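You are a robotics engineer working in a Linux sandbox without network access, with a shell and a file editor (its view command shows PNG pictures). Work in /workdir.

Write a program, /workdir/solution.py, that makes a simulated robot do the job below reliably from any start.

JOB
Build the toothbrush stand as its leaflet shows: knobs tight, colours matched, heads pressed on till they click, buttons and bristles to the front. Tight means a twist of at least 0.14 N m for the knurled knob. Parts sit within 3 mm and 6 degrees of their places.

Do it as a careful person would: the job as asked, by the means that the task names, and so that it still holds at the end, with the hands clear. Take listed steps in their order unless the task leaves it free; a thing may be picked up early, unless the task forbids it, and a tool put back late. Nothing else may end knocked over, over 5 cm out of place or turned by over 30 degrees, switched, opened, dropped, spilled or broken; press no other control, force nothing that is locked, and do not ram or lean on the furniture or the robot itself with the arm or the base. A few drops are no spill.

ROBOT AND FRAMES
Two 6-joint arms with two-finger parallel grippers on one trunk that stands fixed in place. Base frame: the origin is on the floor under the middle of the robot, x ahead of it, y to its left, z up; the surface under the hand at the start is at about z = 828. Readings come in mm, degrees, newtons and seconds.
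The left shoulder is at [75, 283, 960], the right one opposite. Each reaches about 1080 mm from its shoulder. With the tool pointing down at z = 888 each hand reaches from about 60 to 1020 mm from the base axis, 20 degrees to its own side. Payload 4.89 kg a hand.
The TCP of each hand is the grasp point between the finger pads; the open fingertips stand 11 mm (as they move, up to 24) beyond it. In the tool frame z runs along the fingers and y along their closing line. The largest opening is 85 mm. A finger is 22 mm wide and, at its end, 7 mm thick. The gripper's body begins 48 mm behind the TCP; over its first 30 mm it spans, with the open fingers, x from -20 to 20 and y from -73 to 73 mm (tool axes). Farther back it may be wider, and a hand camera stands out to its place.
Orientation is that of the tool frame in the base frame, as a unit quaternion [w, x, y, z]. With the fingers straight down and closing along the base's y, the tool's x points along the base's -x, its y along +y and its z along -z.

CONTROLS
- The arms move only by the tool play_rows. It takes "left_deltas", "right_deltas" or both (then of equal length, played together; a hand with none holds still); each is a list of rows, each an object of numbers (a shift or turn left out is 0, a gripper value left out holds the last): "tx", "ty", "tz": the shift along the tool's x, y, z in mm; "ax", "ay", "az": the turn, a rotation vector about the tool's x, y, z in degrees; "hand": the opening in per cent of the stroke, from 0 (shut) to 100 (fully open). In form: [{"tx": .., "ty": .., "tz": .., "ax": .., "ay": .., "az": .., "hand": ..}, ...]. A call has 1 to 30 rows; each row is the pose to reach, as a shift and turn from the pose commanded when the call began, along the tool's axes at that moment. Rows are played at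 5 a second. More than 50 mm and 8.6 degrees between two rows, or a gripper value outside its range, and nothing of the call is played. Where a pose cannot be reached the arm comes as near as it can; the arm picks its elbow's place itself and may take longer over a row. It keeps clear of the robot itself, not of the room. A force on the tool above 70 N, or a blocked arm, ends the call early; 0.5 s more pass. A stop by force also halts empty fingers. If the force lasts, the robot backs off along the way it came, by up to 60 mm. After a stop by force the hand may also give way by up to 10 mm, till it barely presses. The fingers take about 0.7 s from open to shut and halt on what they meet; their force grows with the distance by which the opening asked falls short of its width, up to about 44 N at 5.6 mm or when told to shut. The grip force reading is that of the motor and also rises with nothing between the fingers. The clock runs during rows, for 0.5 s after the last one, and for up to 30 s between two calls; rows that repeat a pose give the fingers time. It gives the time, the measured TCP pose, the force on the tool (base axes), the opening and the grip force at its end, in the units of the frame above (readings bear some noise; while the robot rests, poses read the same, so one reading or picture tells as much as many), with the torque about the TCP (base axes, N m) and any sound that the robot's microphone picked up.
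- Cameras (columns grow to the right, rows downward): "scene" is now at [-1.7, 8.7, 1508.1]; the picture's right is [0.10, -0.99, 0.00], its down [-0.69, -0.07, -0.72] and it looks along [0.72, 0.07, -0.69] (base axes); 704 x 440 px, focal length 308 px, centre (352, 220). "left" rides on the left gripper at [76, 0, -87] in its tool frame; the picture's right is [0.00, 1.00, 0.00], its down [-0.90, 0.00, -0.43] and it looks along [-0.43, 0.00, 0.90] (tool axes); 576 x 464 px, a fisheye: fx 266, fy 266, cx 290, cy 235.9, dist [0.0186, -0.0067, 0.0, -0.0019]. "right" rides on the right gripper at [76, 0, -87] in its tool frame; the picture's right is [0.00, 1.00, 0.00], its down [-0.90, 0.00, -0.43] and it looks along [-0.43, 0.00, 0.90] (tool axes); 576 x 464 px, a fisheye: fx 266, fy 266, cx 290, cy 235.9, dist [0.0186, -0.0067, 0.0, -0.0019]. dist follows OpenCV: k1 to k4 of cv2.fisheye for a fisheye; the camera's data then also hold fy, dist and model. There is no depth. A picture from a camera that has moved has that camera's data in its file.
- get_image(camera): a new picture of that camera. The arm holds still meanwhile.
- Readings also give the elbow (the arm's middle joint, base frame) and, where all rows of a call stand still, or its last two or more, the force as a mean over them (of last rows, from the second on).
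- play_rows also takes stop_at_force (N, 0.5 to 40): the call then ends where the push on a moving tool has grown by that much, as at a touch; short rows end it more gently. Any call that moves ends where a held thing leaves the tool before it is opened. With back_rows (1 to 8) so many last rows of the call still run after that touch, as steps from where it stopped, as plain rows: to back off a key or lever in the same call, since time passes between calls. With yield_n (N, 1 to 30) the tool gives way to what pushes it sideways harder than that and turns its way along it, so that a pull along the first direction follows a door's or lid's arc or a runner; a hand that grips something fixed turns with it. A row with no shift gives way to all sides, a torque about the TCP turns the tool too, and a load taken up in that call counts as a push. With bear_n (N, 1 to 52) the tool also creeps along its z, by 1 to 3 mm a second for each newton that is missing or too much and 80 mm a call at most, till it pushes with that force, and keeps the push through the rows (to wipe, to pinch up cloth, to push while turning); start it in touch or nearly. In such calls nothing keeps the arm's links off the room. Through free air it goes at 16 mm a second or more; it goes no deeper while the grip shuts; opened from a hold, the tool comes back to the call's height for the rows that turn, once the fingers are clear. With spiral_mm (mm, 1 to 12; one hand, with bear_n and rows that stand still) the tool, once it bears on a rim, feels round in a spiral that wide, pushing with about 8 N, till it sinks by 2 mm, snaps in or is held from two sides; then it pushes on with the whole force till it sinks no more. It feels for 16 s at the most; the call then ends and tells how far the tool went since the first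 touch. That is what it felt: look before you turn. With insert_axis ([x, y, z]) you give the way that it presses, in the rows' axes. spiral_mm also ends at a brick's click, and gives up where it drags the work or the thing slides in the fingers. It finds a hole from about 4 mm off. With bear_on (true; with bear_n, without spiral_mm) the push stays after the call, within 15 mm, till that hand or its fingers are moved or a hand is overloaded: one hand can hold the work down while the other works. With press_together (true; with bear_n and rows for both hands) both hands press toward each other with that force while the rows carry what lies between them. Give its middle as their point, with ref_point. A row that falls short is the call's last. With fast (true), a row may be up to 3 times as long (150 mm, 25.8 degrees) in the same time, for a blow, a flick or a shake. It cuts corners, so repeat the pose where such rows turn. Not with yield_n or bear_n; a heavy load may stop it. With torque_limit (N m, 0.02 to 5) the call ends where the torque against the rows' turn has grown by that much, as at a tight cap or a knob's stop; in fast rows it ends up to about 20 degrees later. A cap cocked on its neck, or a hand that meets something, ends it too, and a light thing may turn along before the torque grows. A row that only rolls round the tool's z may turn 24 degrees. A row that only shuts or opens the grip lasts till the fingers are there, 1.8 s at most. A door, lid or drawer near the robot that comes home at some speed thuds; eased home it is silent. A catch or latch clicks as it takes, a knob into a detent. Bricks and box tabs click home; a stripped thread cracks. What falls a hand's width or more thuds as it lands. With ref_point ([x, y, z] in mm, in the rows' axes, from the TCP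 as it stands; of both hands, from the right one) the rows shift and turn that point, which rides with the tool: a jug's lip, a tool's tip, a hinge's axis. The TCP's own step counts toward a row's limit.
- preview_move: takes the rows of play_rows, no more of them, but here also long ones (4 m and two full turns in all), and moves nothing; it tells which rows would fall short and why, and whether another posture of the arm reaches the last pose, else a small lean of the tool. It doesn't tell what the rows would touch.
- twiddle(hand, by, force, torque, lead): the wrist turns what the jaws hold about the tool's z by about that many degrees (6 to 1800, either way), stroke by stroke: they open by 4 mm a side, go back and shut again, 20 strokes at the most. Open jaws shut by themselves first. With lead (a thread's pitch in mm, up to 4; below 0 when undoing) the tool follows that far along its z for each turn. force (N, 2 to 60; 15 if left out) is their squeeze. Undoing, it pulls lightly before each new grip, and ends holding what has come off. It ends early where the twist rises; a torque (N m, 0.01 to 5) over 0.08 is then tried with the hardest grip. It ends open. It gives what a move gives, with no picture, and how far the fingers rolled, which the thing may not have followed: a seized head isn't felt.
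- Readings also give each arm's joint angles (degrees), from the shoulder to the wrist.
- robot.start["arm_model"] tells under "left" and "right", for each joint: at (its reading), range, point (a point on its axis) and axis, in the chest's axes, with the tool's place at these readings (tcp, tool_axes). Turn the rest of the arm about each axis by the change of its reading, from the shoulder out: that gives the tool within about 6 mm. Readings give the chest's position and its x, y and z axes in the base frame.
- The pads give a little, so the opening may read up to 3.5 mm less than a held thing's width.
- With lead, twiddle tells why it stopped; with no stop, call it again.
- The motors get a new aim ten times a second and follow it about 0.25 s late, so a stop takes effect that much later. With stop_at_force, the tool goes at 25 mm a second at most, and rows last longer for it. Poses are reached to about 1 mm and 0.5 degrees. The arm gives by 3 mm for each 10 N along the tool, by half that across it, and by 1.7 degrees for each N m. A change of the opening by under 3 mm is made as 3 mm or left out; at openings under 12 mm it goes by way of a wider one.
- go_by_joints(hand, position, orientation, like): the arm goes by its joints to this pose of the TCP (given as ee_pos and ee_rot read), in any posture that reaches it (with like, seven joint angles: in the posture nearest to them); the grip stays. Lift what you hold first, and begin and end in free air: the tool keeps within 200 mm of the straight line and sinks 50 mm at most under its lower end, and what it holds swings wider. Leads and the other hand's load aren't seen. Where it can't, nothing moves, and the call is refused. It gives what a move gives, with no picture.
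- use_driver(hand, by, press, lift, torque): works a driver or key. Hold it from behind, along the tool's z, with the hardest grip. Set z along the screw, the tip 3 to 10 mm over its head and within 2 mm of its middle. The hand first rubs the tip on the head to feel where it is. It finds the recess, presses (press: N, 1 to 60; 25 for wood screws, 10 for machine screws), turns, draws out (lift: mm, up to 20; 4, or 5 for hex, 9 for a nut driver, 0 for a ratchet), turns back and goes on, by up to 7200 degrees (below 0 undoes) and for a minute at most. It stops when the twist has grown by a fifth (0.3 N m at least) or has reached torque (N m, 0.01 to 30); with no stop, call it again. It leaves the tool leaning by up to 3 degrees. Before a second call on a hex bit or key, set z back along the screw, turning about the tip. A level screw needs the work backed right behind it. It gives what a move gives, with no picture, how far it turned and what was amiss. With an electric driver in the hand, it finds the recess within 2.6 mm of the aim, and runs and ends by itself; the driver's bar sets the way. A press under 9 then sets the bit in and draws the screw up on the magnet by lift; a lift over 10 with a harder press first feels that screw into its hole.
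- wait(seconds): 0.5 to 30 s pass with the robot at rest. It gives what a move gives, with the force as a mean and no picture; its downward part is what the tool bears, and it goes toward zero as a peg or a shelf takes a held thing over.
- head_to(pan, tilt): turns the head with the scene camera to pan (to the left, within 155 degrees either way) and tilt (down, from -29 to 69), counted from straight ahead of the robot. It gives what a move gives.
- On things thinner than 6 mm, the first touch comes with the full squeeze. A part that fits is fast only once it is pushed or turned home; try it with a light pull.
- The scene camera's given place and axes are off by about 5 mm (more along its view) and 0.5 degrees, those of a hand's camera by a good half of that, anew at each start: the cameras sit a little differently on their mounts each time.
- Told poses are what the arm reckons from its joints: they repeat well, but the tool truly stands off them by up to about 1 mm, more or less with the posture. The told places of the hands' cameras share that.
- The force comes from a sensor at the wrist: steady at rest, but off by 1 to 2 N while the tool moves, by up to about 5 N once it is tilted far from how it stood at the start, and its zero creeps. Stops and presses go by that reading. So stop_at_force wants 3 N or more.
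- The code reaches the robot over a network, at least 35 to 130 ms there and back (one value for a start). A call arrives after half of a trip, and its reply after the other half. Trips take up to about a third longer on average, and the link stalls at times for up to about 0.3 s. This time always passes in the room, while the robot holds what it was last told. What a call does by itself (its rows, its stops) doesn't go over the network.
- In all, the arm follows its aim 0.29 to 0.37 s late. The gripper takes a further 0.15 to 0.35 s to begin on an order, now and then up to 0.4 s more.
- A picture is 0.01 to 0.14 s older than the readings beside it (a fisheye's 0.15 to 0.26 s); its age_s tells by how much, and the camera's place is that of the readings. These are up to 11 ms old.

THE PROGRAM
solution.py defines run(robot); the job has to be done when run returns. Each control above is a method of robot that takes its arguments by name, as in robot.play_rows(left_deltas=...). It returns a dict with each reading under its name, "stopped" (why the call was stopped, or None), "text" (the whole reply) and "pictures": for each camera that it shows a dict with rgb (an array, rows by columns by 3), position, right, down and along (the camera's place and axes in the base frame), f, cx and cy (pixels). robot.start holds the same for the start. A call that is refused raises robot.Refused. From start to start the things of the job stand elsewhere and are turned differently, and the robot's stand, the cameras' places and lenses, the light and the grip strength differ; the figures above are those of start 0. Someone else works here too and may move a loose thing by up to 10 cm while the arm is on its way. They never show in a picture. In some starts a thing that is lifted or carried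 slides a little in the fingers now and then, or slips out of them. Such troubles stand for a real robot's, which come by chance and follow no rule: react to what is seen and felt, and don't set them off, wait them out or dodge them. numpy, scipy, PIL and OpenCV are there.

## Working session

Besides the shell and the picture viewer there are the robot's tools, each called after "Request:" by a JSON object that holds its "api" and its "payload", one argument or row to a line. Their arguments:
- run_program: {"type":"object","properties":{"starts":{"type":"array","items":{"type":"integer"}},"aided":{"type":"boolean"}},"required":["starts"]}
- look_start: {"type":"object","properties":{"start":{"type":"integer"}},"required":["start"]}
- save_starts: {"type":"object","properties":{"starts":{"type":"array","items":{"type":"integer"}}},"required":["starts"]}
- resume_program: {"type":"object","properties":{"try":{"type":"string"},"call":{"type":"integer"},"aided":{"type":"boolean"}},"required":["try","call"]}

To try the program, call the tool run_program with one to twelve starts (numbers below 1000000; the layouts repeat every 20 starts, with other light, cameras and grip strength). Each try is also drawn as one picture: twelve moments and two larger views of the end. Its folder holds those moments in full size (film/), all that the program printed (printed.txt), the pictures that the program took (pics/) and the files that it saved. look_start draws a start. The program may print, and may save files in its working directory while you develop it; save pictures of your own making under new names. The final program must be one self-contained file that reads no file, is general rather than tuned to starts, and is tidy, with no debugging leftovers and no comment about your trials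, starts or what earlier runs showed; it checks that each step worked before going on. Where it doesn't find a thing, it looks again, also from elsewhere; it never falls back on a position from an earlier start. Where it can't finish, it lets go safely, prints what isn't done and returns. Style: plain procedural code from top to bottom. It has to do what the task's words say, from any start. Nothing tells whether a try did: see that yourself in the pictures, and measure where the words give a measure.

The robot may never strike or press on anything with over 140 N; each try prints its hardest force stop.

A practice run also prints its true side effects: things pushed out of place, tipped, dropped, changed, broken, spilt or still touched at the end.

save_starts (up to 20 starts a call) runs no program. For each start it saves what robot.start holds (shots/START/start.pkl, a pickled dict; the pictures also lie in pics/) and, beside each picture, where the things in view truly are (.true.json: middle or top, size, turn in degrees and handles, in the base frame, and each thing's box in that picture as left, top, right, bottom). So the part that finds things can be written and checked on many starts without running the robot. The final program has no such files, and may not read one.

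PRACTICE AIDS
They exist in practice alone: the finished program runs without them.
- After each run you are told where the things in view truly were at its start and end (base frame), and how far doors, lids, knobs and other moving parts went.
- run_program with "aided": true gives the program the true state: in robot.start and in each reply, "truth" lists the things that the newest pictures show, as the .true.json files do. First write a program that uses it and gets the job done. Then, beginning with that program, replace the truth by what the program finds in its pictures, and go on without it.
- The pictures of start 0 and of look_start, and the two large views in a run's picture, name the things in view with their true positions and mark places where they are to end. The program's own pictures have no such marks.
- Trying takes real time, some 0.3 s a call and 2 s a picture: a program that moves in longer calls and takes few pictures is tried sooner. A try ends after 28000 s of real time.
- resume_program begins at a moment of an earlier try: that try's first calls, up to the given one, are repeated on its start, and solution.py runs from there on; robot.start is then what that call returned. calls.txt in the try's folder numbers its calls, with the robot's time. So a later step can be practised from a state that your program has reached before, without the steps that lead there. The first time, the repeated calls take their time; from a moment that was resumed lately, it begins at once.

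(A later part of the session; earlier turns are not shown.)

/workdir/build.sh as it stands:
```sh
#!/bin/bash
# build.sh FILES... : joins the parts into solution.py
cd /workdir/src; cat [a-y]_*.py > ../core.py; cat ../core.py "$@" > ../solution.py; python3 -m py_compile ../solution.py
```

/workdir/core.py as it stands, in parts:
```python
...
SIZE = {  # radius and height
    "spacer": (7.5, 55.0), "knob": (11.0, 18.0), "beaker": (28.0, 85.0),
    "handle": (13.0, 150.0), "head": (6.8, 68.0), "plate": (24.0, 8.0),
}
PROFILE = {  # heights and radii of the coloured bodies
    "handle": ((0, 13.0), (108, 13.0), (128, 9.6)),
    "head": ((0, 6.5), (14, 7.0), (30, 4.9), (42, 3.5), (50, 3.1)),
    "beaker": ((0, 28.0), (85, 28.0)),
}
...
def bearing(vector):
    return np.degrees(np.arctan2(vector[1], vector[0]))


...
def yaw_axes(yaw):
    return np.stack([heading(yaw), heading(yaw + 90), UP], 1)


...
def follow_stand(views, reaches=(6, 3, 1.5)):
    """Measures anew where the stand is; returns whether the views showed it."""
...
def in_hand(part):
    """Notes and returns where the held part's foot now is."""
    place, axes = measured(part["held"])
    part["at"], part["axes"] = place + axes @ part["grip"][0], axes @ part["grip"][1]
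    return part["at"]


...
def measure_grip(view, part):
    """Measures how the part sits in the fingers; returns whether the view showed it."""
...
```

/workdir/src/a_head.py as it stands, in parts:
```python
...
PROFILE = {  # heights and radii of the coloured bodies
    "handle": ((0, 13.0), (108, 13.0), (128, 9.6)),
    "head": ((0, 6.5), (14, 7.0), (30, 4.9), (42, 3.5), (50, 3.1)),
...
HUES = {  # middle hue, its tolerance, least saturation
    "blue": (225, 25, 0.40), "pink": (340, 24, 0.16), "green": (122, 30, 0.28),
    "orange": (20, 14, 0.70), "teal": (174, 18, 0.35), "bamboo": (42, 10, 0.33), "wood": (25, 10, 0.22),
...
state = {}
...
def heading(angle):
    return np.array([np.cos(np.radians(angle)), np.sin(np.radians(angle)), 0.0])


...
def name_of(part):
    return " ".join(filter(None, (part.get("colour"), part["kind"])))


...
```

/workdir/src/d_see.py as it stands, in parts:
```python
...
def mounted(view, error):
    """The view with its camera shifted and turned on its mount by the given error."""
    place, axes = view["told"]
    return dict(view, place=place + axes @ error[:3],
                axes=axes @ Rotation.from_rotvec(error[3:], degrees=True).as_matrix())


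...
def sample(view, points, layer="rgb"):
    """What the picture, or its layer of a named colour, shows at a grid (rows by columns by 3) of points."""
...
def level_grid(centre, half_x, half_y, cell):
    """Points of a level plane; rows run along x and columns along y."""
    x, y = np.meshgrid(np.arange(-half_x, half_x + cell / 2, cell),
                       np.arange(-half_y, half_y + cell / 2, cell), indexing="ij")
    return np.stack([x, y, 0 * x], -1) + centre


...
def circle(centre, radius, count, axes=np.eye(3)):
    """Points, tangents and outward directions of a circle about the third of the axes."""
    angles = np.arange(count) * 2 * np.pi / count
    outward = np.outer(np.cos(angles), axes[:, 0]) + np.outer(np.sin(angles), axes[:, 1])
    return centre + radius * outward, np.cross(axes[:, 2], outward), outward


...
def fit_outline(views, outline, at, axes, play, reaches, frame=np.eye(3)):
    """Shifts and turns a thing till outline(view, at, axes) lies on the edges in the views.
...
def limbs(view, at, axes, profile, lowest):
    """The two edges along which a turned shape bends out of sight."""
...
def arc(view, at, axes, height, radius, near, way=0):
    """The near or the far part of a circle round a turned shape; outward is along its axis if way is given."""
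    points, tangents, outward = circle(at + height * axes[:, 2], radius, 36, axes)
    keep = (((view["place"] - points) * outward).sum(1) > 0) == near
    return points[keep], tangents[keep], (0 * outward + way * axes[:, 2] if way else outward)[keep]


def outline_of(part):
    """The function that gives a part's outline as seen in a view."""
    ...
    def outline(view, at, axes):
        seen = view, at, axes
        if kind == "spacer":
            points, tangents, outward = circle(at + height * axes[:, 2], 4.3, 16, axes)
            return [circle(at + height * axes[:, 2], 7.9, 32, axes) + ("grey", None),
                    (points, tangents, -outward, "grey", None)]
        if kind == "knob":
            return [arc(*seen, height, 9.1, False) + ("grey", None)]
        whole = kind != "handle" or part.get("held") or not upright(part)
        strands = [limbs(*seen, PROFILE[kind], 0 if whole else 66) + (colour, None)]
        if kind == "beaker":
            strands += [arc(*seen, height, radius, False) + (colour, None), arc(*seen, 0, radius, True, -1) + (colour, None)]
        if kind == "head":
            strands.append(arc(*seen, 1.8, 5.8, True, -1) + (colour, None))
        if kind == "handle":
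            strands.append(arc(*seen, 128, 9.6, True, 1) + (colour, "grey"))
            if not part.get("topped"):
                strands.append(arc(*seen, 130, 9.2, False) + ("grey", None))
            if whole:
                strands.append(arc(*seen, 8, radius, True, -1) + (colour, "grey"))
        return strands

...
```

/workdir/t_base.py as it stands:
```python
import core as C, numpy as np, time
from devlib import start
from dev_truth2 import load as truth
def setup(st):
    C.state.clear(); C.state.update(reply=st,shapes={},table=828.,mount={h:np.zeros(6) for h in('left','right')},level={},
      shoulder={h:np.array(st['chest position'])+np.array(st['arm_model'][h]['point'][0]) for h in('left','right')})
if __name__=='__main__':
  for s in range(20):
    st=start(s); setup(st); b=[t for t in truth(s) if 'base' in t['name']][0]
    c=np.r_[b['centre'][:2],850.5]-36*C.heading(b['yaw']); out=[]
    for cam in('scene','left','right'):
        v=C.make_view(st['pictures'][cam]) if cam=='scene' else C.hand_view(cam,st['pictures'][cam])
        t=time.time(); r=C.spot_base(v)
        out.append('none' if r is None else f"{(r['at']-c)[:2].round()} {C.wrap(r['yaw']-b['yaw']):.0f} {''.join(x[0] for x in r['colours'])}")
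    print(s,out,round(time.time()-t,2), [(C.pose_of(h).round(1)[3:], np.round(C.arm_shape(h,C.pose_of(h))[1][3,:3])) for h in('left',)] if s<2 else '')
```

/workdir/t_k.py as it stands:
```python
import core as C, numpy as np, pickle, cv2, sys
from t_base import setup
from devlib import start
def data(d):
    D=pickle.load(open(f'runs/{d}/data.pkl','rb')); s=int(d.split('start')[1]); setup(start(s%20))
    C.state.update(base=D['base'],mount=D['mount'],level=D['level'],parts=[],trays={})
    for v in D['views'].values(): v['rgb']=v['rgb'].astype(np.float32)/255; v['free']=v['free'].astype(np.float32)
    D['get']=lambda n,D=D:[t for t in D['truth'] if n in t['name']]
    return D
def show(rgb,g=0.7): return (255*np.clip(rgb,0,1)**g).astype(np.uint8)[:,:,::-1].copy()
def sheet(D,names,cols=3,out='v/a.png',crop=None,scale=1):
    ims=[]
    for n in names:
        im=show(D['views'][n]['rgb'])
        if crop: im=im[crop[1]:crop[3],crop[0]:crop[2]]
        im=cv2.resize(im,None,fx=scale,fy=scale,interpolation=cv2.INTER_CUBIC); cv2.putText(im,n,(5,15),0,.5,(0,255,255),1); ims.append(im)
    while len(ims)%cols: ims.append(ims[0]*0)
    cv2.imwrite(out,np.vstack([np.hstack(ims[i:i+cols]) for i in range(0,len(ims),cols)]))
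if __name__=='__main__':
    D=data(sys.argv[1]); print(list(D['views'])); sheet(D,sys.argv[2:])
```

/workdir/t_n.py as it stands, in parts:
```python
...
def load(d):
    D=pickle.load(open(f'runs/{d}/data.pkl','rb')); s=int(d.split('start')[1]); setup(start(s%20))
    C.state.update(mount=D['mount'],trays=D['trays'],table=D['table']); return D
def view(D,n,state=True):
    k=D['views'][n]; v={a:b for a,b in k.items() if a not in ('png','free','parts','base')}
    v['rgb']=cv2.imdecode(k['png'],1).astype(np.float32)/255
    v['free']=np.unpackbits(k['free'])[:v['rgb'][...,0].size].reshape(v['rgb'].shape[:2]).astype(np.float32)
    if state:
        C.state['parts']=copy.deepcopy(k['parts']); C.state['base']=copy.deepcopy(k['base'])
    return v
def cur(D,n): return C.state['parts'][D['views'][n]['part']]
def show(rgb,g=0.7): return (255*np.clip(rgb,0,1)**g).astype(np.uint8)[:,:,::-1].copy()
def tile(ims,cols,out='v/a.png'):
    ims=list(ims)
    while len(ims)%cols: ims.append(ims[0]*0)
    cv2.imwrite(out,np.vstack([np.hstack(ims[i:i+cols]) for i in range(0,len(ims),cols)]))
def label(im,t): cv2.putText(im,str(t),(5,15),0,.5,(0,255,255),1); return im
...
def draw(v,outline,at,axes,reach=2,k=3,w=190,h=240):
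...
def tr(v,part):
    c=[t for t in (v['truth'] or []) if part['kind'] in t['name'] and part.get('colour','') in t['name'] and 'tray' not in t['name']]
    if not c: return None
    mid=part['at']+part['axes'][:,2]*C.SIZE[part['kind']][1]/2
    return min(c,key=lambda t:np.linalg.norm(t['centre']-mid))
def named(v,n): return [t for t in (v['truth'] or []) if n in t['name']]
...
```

View /workdir/v/a.png

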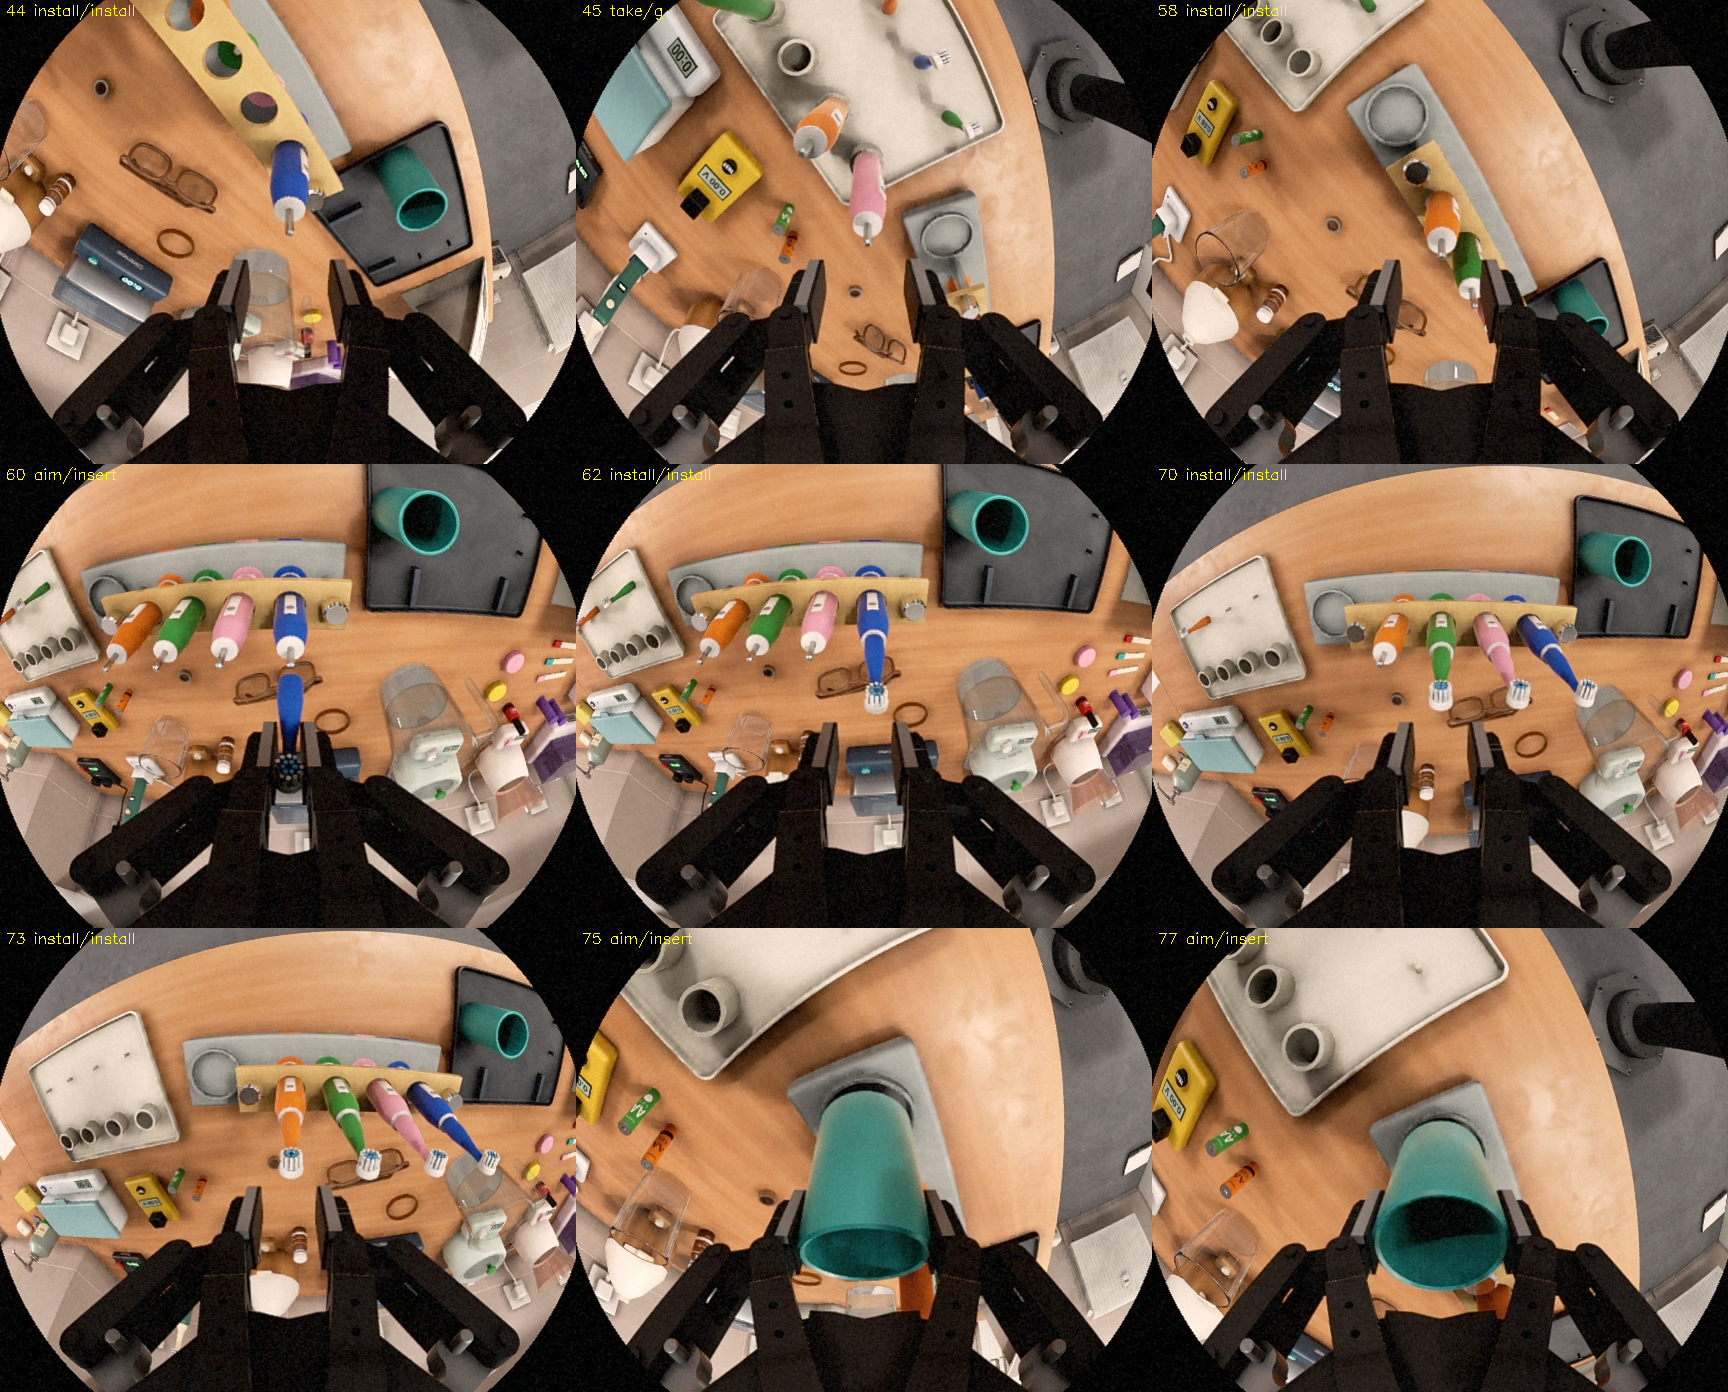

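```bash
cd /workdir; cat > t_h3.py <<'E'
import t_k, numpy as np, cv2
from t_n import *
ims=[]
for d in ('010_start17','010_start12','009_start12'):
    D=t_k.data(d)
    for n,v in D['views'].items():
        L=[t for t in v['truth'] if 'handle' in t['name'] and t['tilt']>60]
        if L and (n[0] in 'DH'): print(d,n,L[0],np.round(v['place']))
E
python3 t_h3.py
```

```text
010_start12 D3v0 {'name': 'orange brush handle', 'centre': [226.0, -311.0, 13.0], 'size': [26.0, 26.0, 150.0], 'yaw': -71.0, 'tilt': 90, 'foot_top_z': [-1.0, 28.0]} [ 563.   66. 1112.]
010_start12 D3v1 {'name': 'orange brush handle', 'centre': [525.0, -1457.0, 13.0], 'size': [26.0, 26.0, 150.0], 'yaw': 122.0, 'tilt': 90, 'foot_top_z': [-2.0, 28.0]} [ 162. -359. 1066.]
010_start12 D3v2 {'name': 'orange brush handle', 'centre': [525.0, -1457.0, 13.0], 'size': [26.0, 26.0, 150.0], 'yaw': 122.0, 'tilt': 90, 'foot_top_z': [-2.0, 28.0]} [ 162. -359. 1066.]
009_start12 H0over {'name': 'pink brush handle', 'centre': [601.0, 172.0, 863.0], 'size': [26.0, 26.0, 150.0], 'yaw': -158.0, 'tilt': 90, 'foot_top_z': [845.0, 881.0]} [ 560.   82. 1101.]
009_start12 H0try {'name': 'pink brush handle', 'centre': [601.0, 172.0, 863.0], 'size': [26.0, 26.0, 150.0], 'yaw': -158.0, 'tilt': 90, 'foot_top_z': [845.0, 881.0]} [ 560.   82. 1081.]
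009_start12 H0done {'name': 'pink brush handle', 'centre': [601.0, 172.0, 863.0], 'size': [26.0, 26.0, 150.0], 'yaw': -158.0, 'tilt': 90, 'foot_top_z': [845.0, 881.0]} [ 560.   82. 1167.]
009_start12 H1pre {'name': 'pink brush handle', 'centre': [601.0, 172.0, 863.0], 'size': [26.0, 26.0, 150.0], 'yaw': -158.0, 'tilt': 90, 'foot_top_z': [845.0, 881.0]} [ 674. -296. 1161.]
009_start12 H1shut {'name': 'pink brush handle', 'centre': [601.0, 172.0, 863.0], 'size': [26.0, 26.0, 150.0], 'yaw': -158.0, 'tilt': 90, 'foot_top_z': [845.0, 881.0]} [ 675. -296. 1052.]
009_start12 H1held {'name': 'pink brush handle', 'centre': [601.0, 172.0, 863.0], 'size': [26.0, 26.0, 150.0], 'yaw': -158.0, 'tilt': 90, 'foot_top_z': [845.0, 881.0]} [ 674. -295. 1161.]
009_start12 H1over {'name': 'pink brush handle', 'centre': [601.0, 172.0, 863.0], 'size': [26.0, 26.0, 150.0], 'yaw': -158.0, 'tilt': 90, 'foot_top_z': [845.0, 881.0]} [ 632.  164. 1095.]
009_start12 H1try {'name': 'pink brush handle', 'centre': [599.0, 170.0, 863.0], 'size': [26.0, 26.0, 150.0], 'yaw': -171.0, 'tilt': 90, 'foot_top_z': [844.0, 881.0]} [ 632.  165. 1070.]
009_start12 H1done {'name': 'pink brush handle', 'centre': [599.0, 170.0, 863.0], 'size': [26.0, 26.0, 150.0], 'yaw': -171.0, 'tilt': 90, 'foot_top_z': [844.0, 881.0]} [ 632.  165. 1155.]
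009_start12 H2pre {'name': 'pink brush handle', 'centre': [599.0, 170.0, 863.0], 'size': [26.0, 26.0, 150.0], 'yaw': -171.0, 'tilt': 90, 'foot_top_z': [844.0, 881.0]} [ 675. -314. 1138.]
009_start12 H2shut {'name': 'pink brush handle', 'centre': [599.0, 170.0, 863.0], 'size': [26.0, 26.0, 150.0], 'yaw': -171.0, 'tilt': 90, 'foot_top_z': [844.0, 881.0]} [ 673. -314. 1027.]
009_start12 H2held {'name': 'pink brush handle', 'centre': [599.0, 170.0, 863.0], 'size': [26.0, 26.0, 150.0], 'yaw': -171.0, 'tilt': 90, 'foot_top_z': [844.0, 881.0]} [ 674. -314. 1137.]
009_start12 H2over {'name': 'pink brush handle', 'centre': [599.0, 170.0, 863.0], 'size': [26.0, 26.0, 150.0], 'yaw': -171.0, 'tilt': 90, 'foot_top_z': [844.0, 881.0]} [ 641.  119. 1059.]
009_start12 H2try {'name': 'pink brush handle', 'centre': [599.0, 170.0, 863.0], 'size': [26.0, 26.0, 150.0], 'yaw': -171.0, 'tilt': 90, 'foot_top_z': [845.0, 881.0]} [ 641.  119. 1048.]
009_start12 H2done {'name': 'pink brush handle', 'centre': [599.0, 170.0, 863.0], 'size': [26.0, 26.0, 150.0], 'yaw': -171.0, 'tilt': 90, 'foot_top_z': [844.0, 881.0]} [ 638.  119. 1134.]
```

```bash
cd /workdir; cat > t_h3.py <<'E'
import t_k, numpy as np, cv2
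from t_n import *
ims=[]
D=t_k.data('009_start12')
for n in ('H0try','H0done'):
    v=D['views'][n]
    g=C.level_grid(np.array([601,172,863.5]),90,90,.2); im=show(C.sample(v,g))
    for a in range(-90,91,10):
        x=int((a+90)*5); cv2.line(im,(x,0),(x,10),(0,255,255)); cv2.line(im,(0,x),(10,x),(0,255,255))
    ims.append(im)
tile(ims,2)
E
python3 t_h3.py
```

```text
(no output)
```

View /workdir/v/a.png

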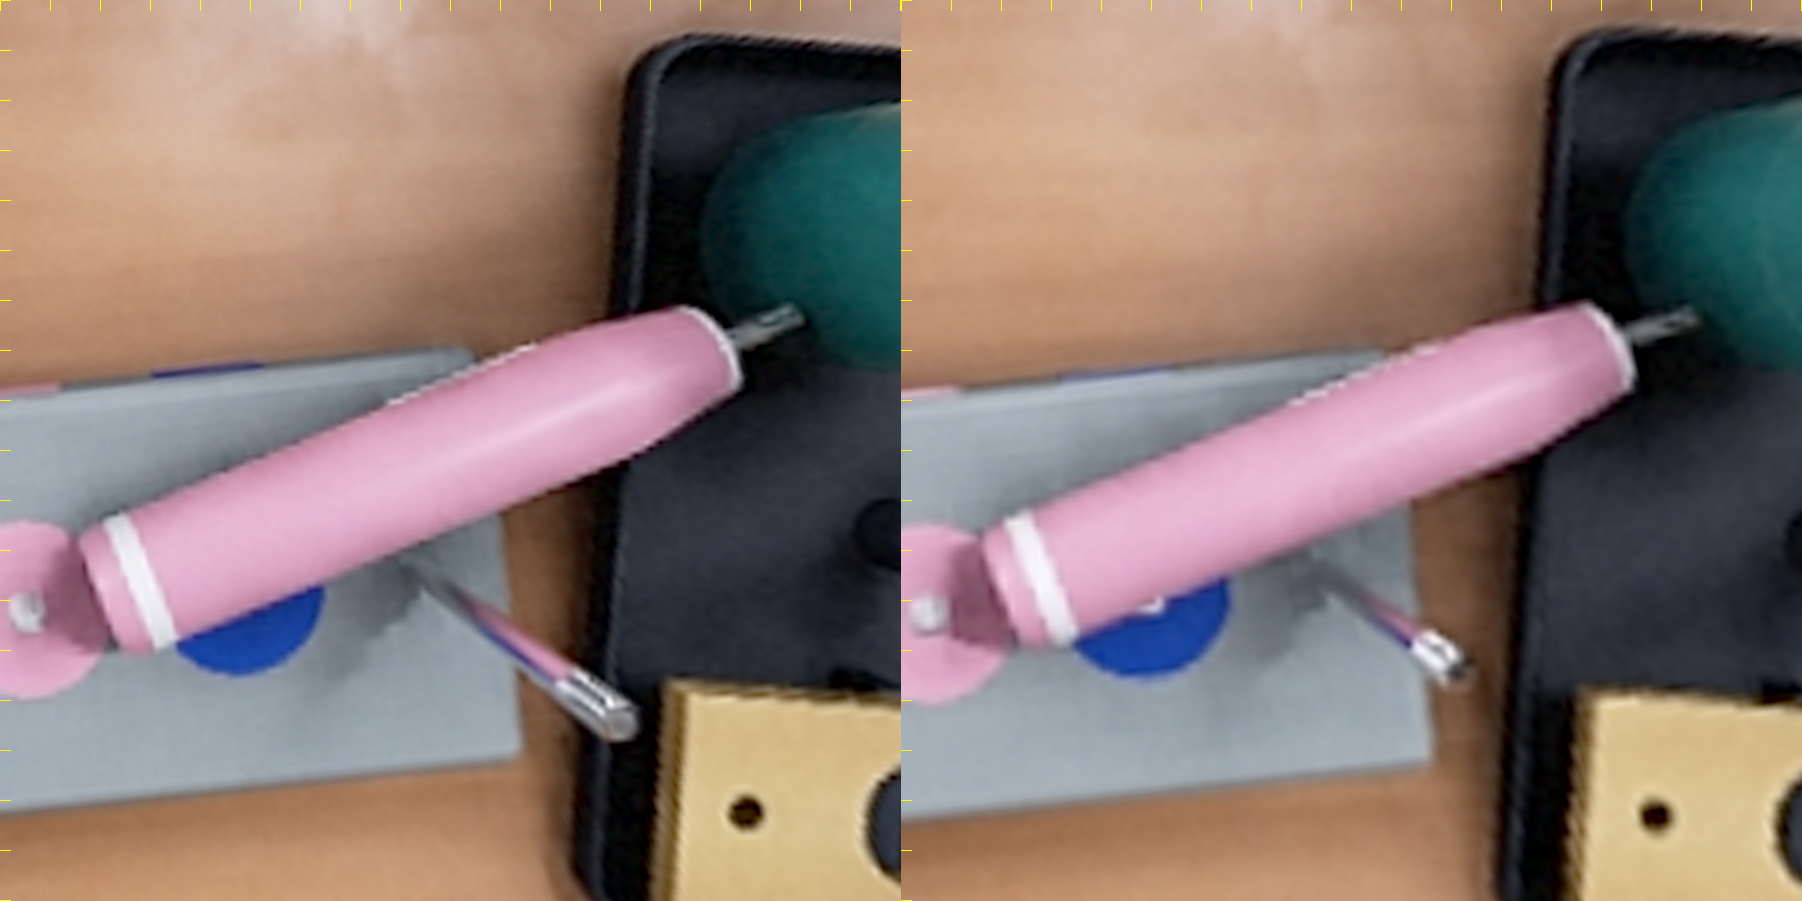

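```bash
cd /workdir; cat > t_reg.py <<'E'
from t_n import *
import collections
R=collections.defaultdict(list)
def strands(kind,col):
    S={}
    if kind=='handle':
        S['cap low']=lambda v,at,A:[C.arc(v,at,A,128,9.6,True,1)+(col,'grey')]
        S['cap far']=lambda v,at,A:[C.arc(v,at,A,130,9.2,False)+('grey',None)]
        S['limbs']=lambda v,at,A:[C.limbs(v,at,A,C.PROFILE['handle'],66)+(col,None)]
    if kind=='head':
        S['foot']=lambda v,at,A:[C.arc(v,at,A,1.8,5.8,True,-1)+(col,None)]
    if kind=='beaker':
        S['top far']=lambda v,at,A:[C.arc(v,at,A,85,28,False)+('teal',None)]
        S['foot']=lambda v,at,A:[C.arc(v,at,A,0,28,True,-1)+('teal',None)]
    if kind=='spacer':
        S['ring']=lambda v,at,A:[C.circle(at+55*A[:,2],7.9,32,A)+('grey',None)]
    if kind=='knob':
        S['far']=lambda v,at,A:[C.arc(v,at,A,18,9.1,False)+('grey',None)]
    return S
for d in ('011_start0','011_start4','011_start12','011_start17'):
    D=load(d)
    for n,k in enumerate(D['views']):
        if k['hand']=='left' and d.endswith('12'): continue
        v=view(D,n); v=C.mounted(v,D['mount'][v['hand']])
        for t in v['truth']:
            kind=[q for q in('handle','head','beaker','spacer','knob') if q in t['name'] and 'tray' not in t['name']]
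            if not kind or t['tilt']>0: continue
            kind=kind[0]; at=np.array(t['centre'])-[0,0,C.SIZE[kind][1]/2]
            if abs(at[2]-832)>1: continue
            at[2]=832; top=at+C.UP*(0 if kind=='head' else C.SIZE[kind][1]*.87)
            r=top-v['place']; dist=np.linalg.norm(r)
            if dist>330: continue
            fr=C.yaw_axes(C.bearing(r)); tan=np.hypot(*r[:2])/-r[2]
            for name,ol in strands(kind,t['name'].split()[0]).items():
                a,A,sh,cnt=C.fit_outline([v],ol,at,np.eye(3),(8,8,0,0,0,0),(4,2,1.5))
                if sh>.6 and cnt>9: R[kind,name].append((tan,*((a-at)@fr)[:2],int(d.split('start')[1]),dist))
for k,r in R.items():
    r=np.array(r); r=r[(abs(r[:,1])<5)&(r[:,0]<1.6)]
    b=np.polyfit(r[:,0],r[:,1],1); print(k,len(r),'slope,icpt',b.round(2),'sd',np.std(r[:,1]-np.polyval(b,r[:,0])).round(2),'lat',r[:,2].mean().round(2),r[:,2].std().round(2),'bins',[(lo,round(float(np.median(r[(r[:,0]>lo)&(r[:,0]<=lo+.3),1])),1)) for lo in(0,.3,.6,.9,1.2) if ((r[:,0]>lo)&(r[:,0]<=lo+.3)).sum()>2])
E
python3 t_reg.py
```

```text
('beaker', 'top far') 53 slope,icpt [-1.95  0.49] sd 1.8 lat -0.22 0.81 bins [(0, -0.3), (0.3, -0.4), (0.6, -0.4), (0.9, -2.9), (1.2, -2.3)]
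('handle', 'cap low') 50 slope,icpt [ 1.49 -0.26] sd 0.86 lat -0.9 0.63 bins [(0.3, 0.1), (0.6, 0.4), (0.9, 1.8), (1.2, 1.8)]
('handle', 'limbs') 46 slope,icpt [ 0.2  -0.13] sd 1.42 lat -0.87 0.53 bins [(0.6, -0.5), (0.9, 1.1), (1.2, 0.1)]
('handle', 'cap far') 26 slope,icpt [ 0.64 -0.13] sd 1.01 lat -0.69 0.5 bins [(0.6, 0.4), (1.2, 0.9)]
('head', 'foot') 87 slope,icpt [-1.58 -0.66] sd 1.51 lat 0.04 1.61 bins [(0, -3.3), (0.3, -0.4), (0.6, -1.7), (0.9, -3.9), (1.2, -2.9)]
('beaker', 'foot') 17 slope,icpt [ 3.59 -0.38] sd 0.92 lat -0.28 0.94 bins [(0, 0.5), (0.3, 1.0), (0.6, 2.1)]
('spacer', 'ring') 73 slope,icpt [-0.5   0.24] sd 0.66 lat 0.11 0.53 bins [(0, -0.0), (0.3, 0.2), (0.6, -0.6), (0.9, -0.5)]
('knob', 'far') 59 slope,icpt [-0.24 -0.18] sd 0.47 lat 0.15 0.42 bins [(0, -0.4), (0.3, -0.2), (0.6, -0.8), (0.9, -0.3)]
```

```bash
cd /workdir; cat > t_h4.py <<'E'
from t_n import *
ims=[]
for d,ns in (('011_start12',(9,10,11)),('011_start4',(10,59,63))):
  D=load(d)
  for n in ns:
    v=view(D,n)
    for t in named(v,'head'):
        if t['name'].split()[0] not in ('blue','pink'): continue
        at=np.array(t['centre'])-[0,0,34]; 
        if at[2]>840: continue
        p=dict(kind='head',colour=t['name'].split()[0],at=at,axes=np.eye(3))
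        r=at-v['place']; fr=C.yaw_axes(C.bearing(r))
        a,z=np.meshgrid(np.arange(-20,20,.125),np.arange(76,-16,-.125)); g=at+a[...,None]*-fr[:,1]+z[...,None]*C.UP
        im=show(C.sample(v,g))
        for s in C.outline_of(p)(v,at,np.eye(3)):
            for P in s[0]:
                dd=P-v['place']; k=((at-v['place'])@fr[:,0])/(dd@fr[:,0]); Q=v['place']+k*dd-at
                cv2.circle(im,(int((-Q@fr[:,1]+20)*8),int((76-Q[2])*8)),1,(0,0,255),-1)
        ims.append(label(im,f'{n} az {C.bearing(r):.0f} tan {np.hypot(*r[:2])/-r[2]:.1f}'))
tile(ims[:10],5)
E
python3 t_h4.py
```

```text
(no output)
```

View /workdir/v/a.png

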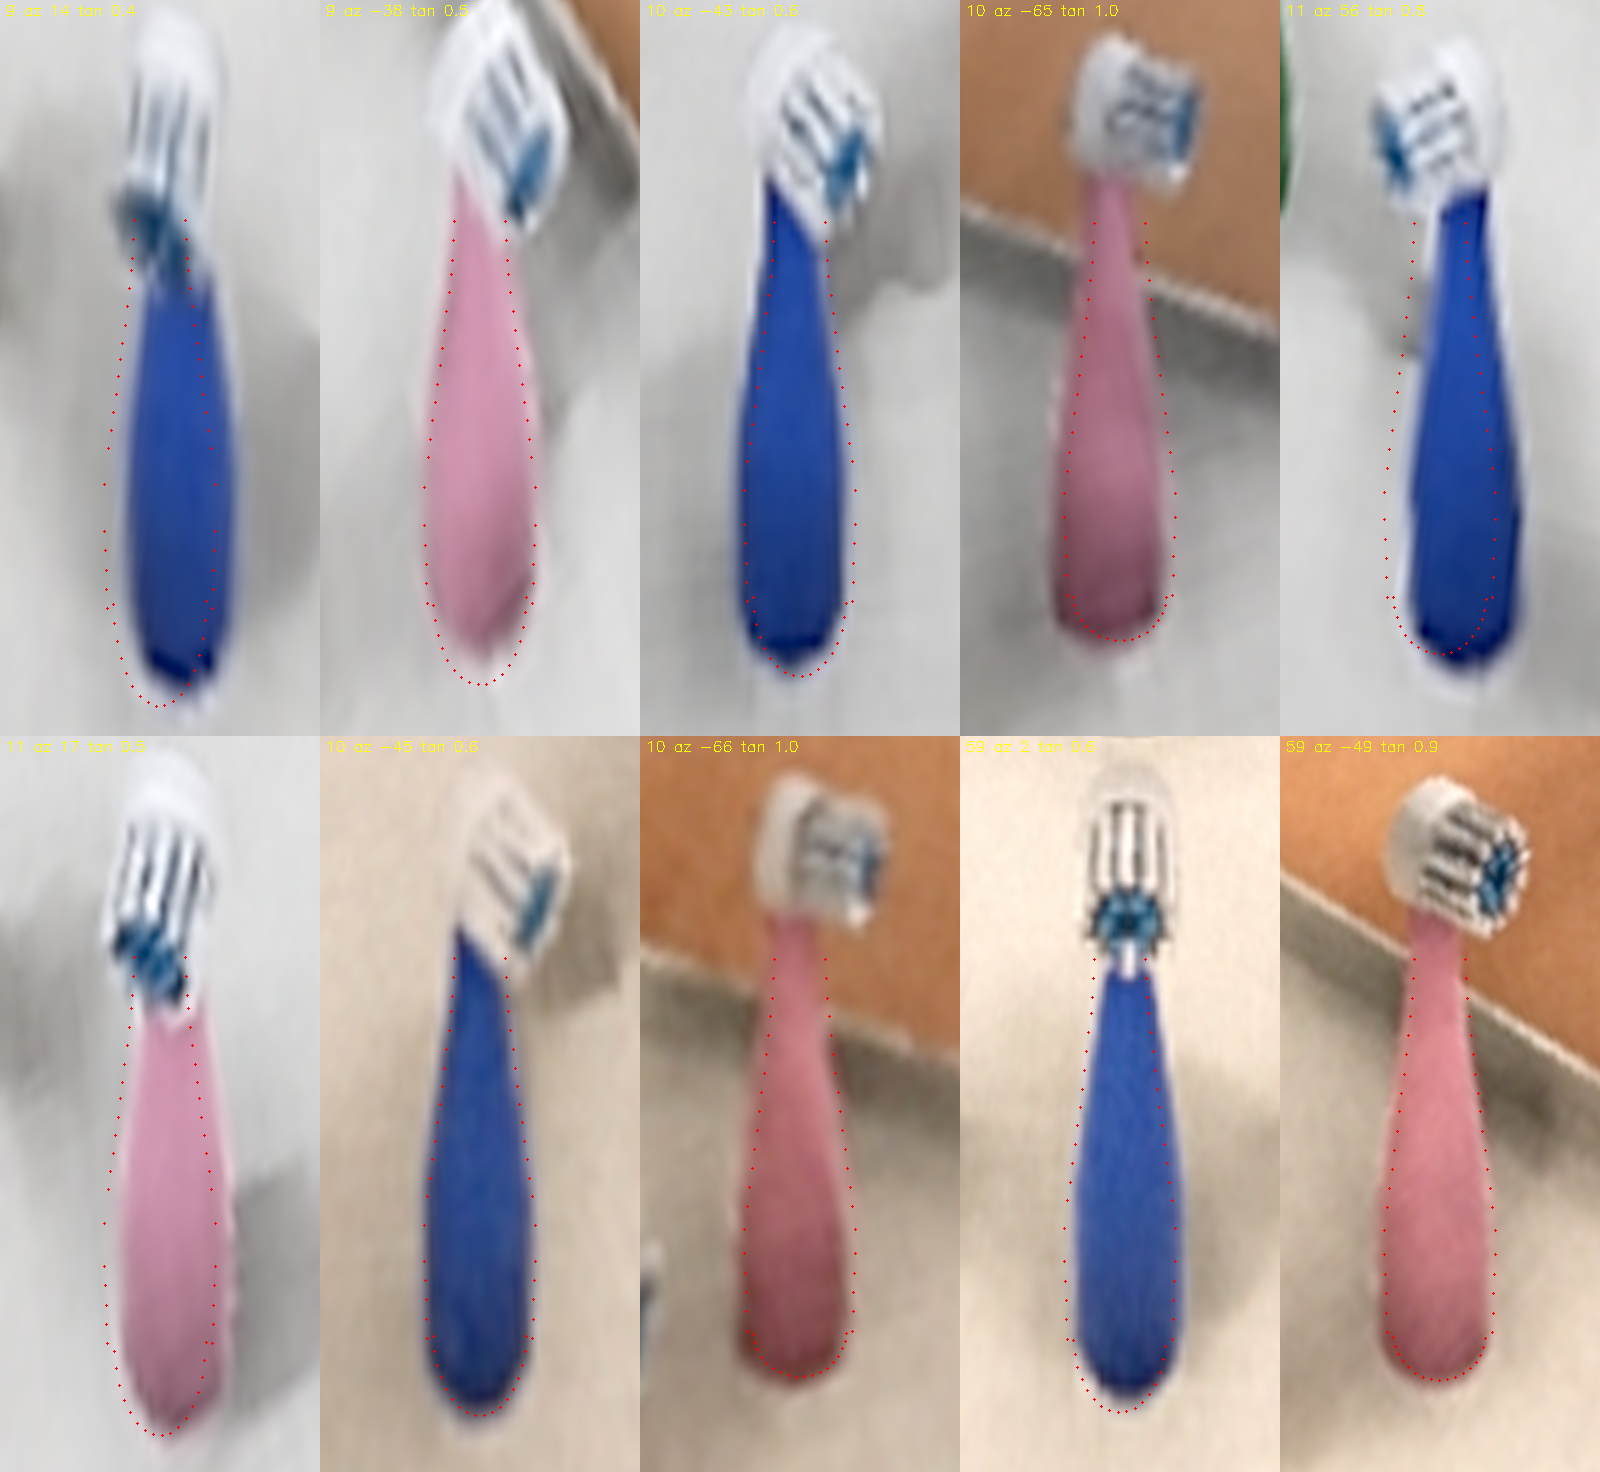

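```bash
cd /workdir; python3 - <<'E'
s=open('src/d_see.py').read()
s=s.replace('''arc(*seen, 128, 9.6, True, 1) + (colour, "grey")''','''arc(*seen, 129.2, 9.6, True, 1) + (colour, "grey")''')
s=s.replace('''arc(*seen, 130, 9.2, False)''','''arc(*seen, 130.6, 9.2, False)''')
s=s.replace('''arc(*seen, 8, radius, True, -1) + (colour, "grey")''','''arc(*seen, 10.4, radius, True, -1) + (colour, None)''')
s=s.replace("0 if whole else 66)","10 * (kind == \"handle\") if whole else 66)")
open('src/d_see.py','w').write(s)
s=open('src/a_head.py').read()
s=s.replace('"green": (122, 30, 0.28)','"green": (112, 40, 0.28)').replace("(128, 9.6))","(129, 9.6))")
open('src/a_head.py','w').write(s)
E
./build.sh dev.txt
cat > t_h.py <<'E'
from t_n import *
ims=[]
for d in sys.argv[2:]:
  D=load(d)
  for n,k in enumerate(D['views']):
    if k['tag'].startswith('aim'):
        v=view(D,n); p=cur(D,n)
        if p['kind'] not in sys.argv[1]: continue
        pl,ax=v['tool']; h=v['hand']; C.measured=lambda hand:(pl,ax)
        yaw=np.degrees(np.arctan2(-ax[0,1],ax[1,1])); C.pose_of=lambda hand:np.r_[pl,yaw,0]; fr=C.yaw_axes(yaw)
        C.in_hand(p); t=tr(v,p); H=C.SIZE[p['kind']][1]/2
        if t is None: continue
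        e0=((p['at']+H*p['axes'][:,2]-t['centre'])@fr).round(1); f0=p['at'].copy()
        S=[]; f=C.fit_outline
        def g(*a,**k): r=f(*a,**k); S.append(r[2:]); return r
        C.fit_outline=g; b0=C.state['base']['at'].copy(); ok=C.measure_grip(v,p); ok2=C.follow_stand([v]); C.fit_outline=f
        e1=((p['at']+H*p['axes'][:,2]-t['centre'])@fr).round(1)
        b=named(v,'base')[0]; c=np.r_[b['centre'][:2],850.4]-36*C.heading(b['yaw'])
        print(d[4:],n,C.name_of(p),'prior',e0,'fit',e1,'foot moved',((p['at']-f0)@fr).round(1),'lean',np.degrees(p['axes'][:2,2]@fr[:2,:2]).round(1),t['tilt'],np.round(S,2).tolist(),'stand',((C.state['base']['at']-c)@fr).round(1)[:2])
        ims.append(label(draw(v,C.outline_of(p),p['at'],p['axes'],k=3,w=170,h=380 if p['kind']=='handle' else 200),n))
tile(ims[::max(1,len(ims)//10)][:10],5)
E
python3 t_h.py handle 011_start4
```

```text
start4 42 blue handle prior [ 1.2 -0.5 -0.1] fit [ 0.6 -0.4 -0.1] foot moved [-0.6  0.5  0.1] lean [ 0.1 -0.6] 1 [[0.45, 38.0], [0.57, 91.0]] stand [-0.1 -0.7]
start4 43 blue handle prior [ 1.5 -0.2  0.2] fit [-0.3 -0.5  0.3] foot moved [-1.2 -0.1  0.1] lean [-0.3 -0.8] 1 [[0.41, 34.0], [0.52, 84.0]] stand [ 0.3 -1. ]
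start4 46 pink handle prior [ 0.3 -1.4 -0.9] fit [ 1.6 -1.1 -1. ] foot moved [ 1.9  0.3 -0.1] lean [-0.2 -0.4] 1 [[0.5, 43.0], [0.58, 104.0]] stand [ 0.3 -1.4]
start4 47 pink handle prior [ 1.9 -0.6 -0.1] fit [ 1.7 -0.6 -0.3] foot moved [ 1.6  0.  -0.2] lean [-1.7 -0.4] 1 [[0.49, 41.0], [0.56, 101.0]] stand [ 0.4 -1.2]
start4 50 green handle prior [ 0.6 -0.5 -0.1] fit [ 0.5 -1.  -0.3] foot moved [-0.1 -0.5 -0.2] lean [0.  0.2] 0 [[0.48, 41.0], [0.51, 83.0]] stand [-0.2 -0.9]
start4 51 green handle prior [ 1.4 -1.1 -0.5] fit [ 1.  -0.4 -0.4] foot moved [-0.5  1.1  0.1] lean [-0.1  0.1] 1 [[0.46, 39.0], [0.44, 71.0]] stand [ 0.  -0.9]
start4 53 green handle prior [ 0.3 -0.4 -0.7] fit [ 0.5 -0.9 -0.8] foot moved [ 0.3 -0.6 -0.1] lean [-0.1 -0.2] 1 [[0.49, 40.0], [0.48, 78.0]] stand [ 0.1 -0.7]
start4 54 green handle prior [ 1.9 -1.6 -0.2] fit [ 3.1 -0.8 -0.6] foot moved [ 3.6  1.3 -0.4] lean [-2.  -0.6] 1 [[0.54, 44.0], [0.44, 72.0]] stand [ 0. -1.]
start4 57 orange handle prior [-0.4  0.  -0.1] fit [-0.5 -0.6  0.1] foot moved [-0.1 -0.1  0.2] lean [-0.1 -0.3] 1 [[0.73, 62.0], [0.47, 52.0]] stand [ 0.  -1.3]
```

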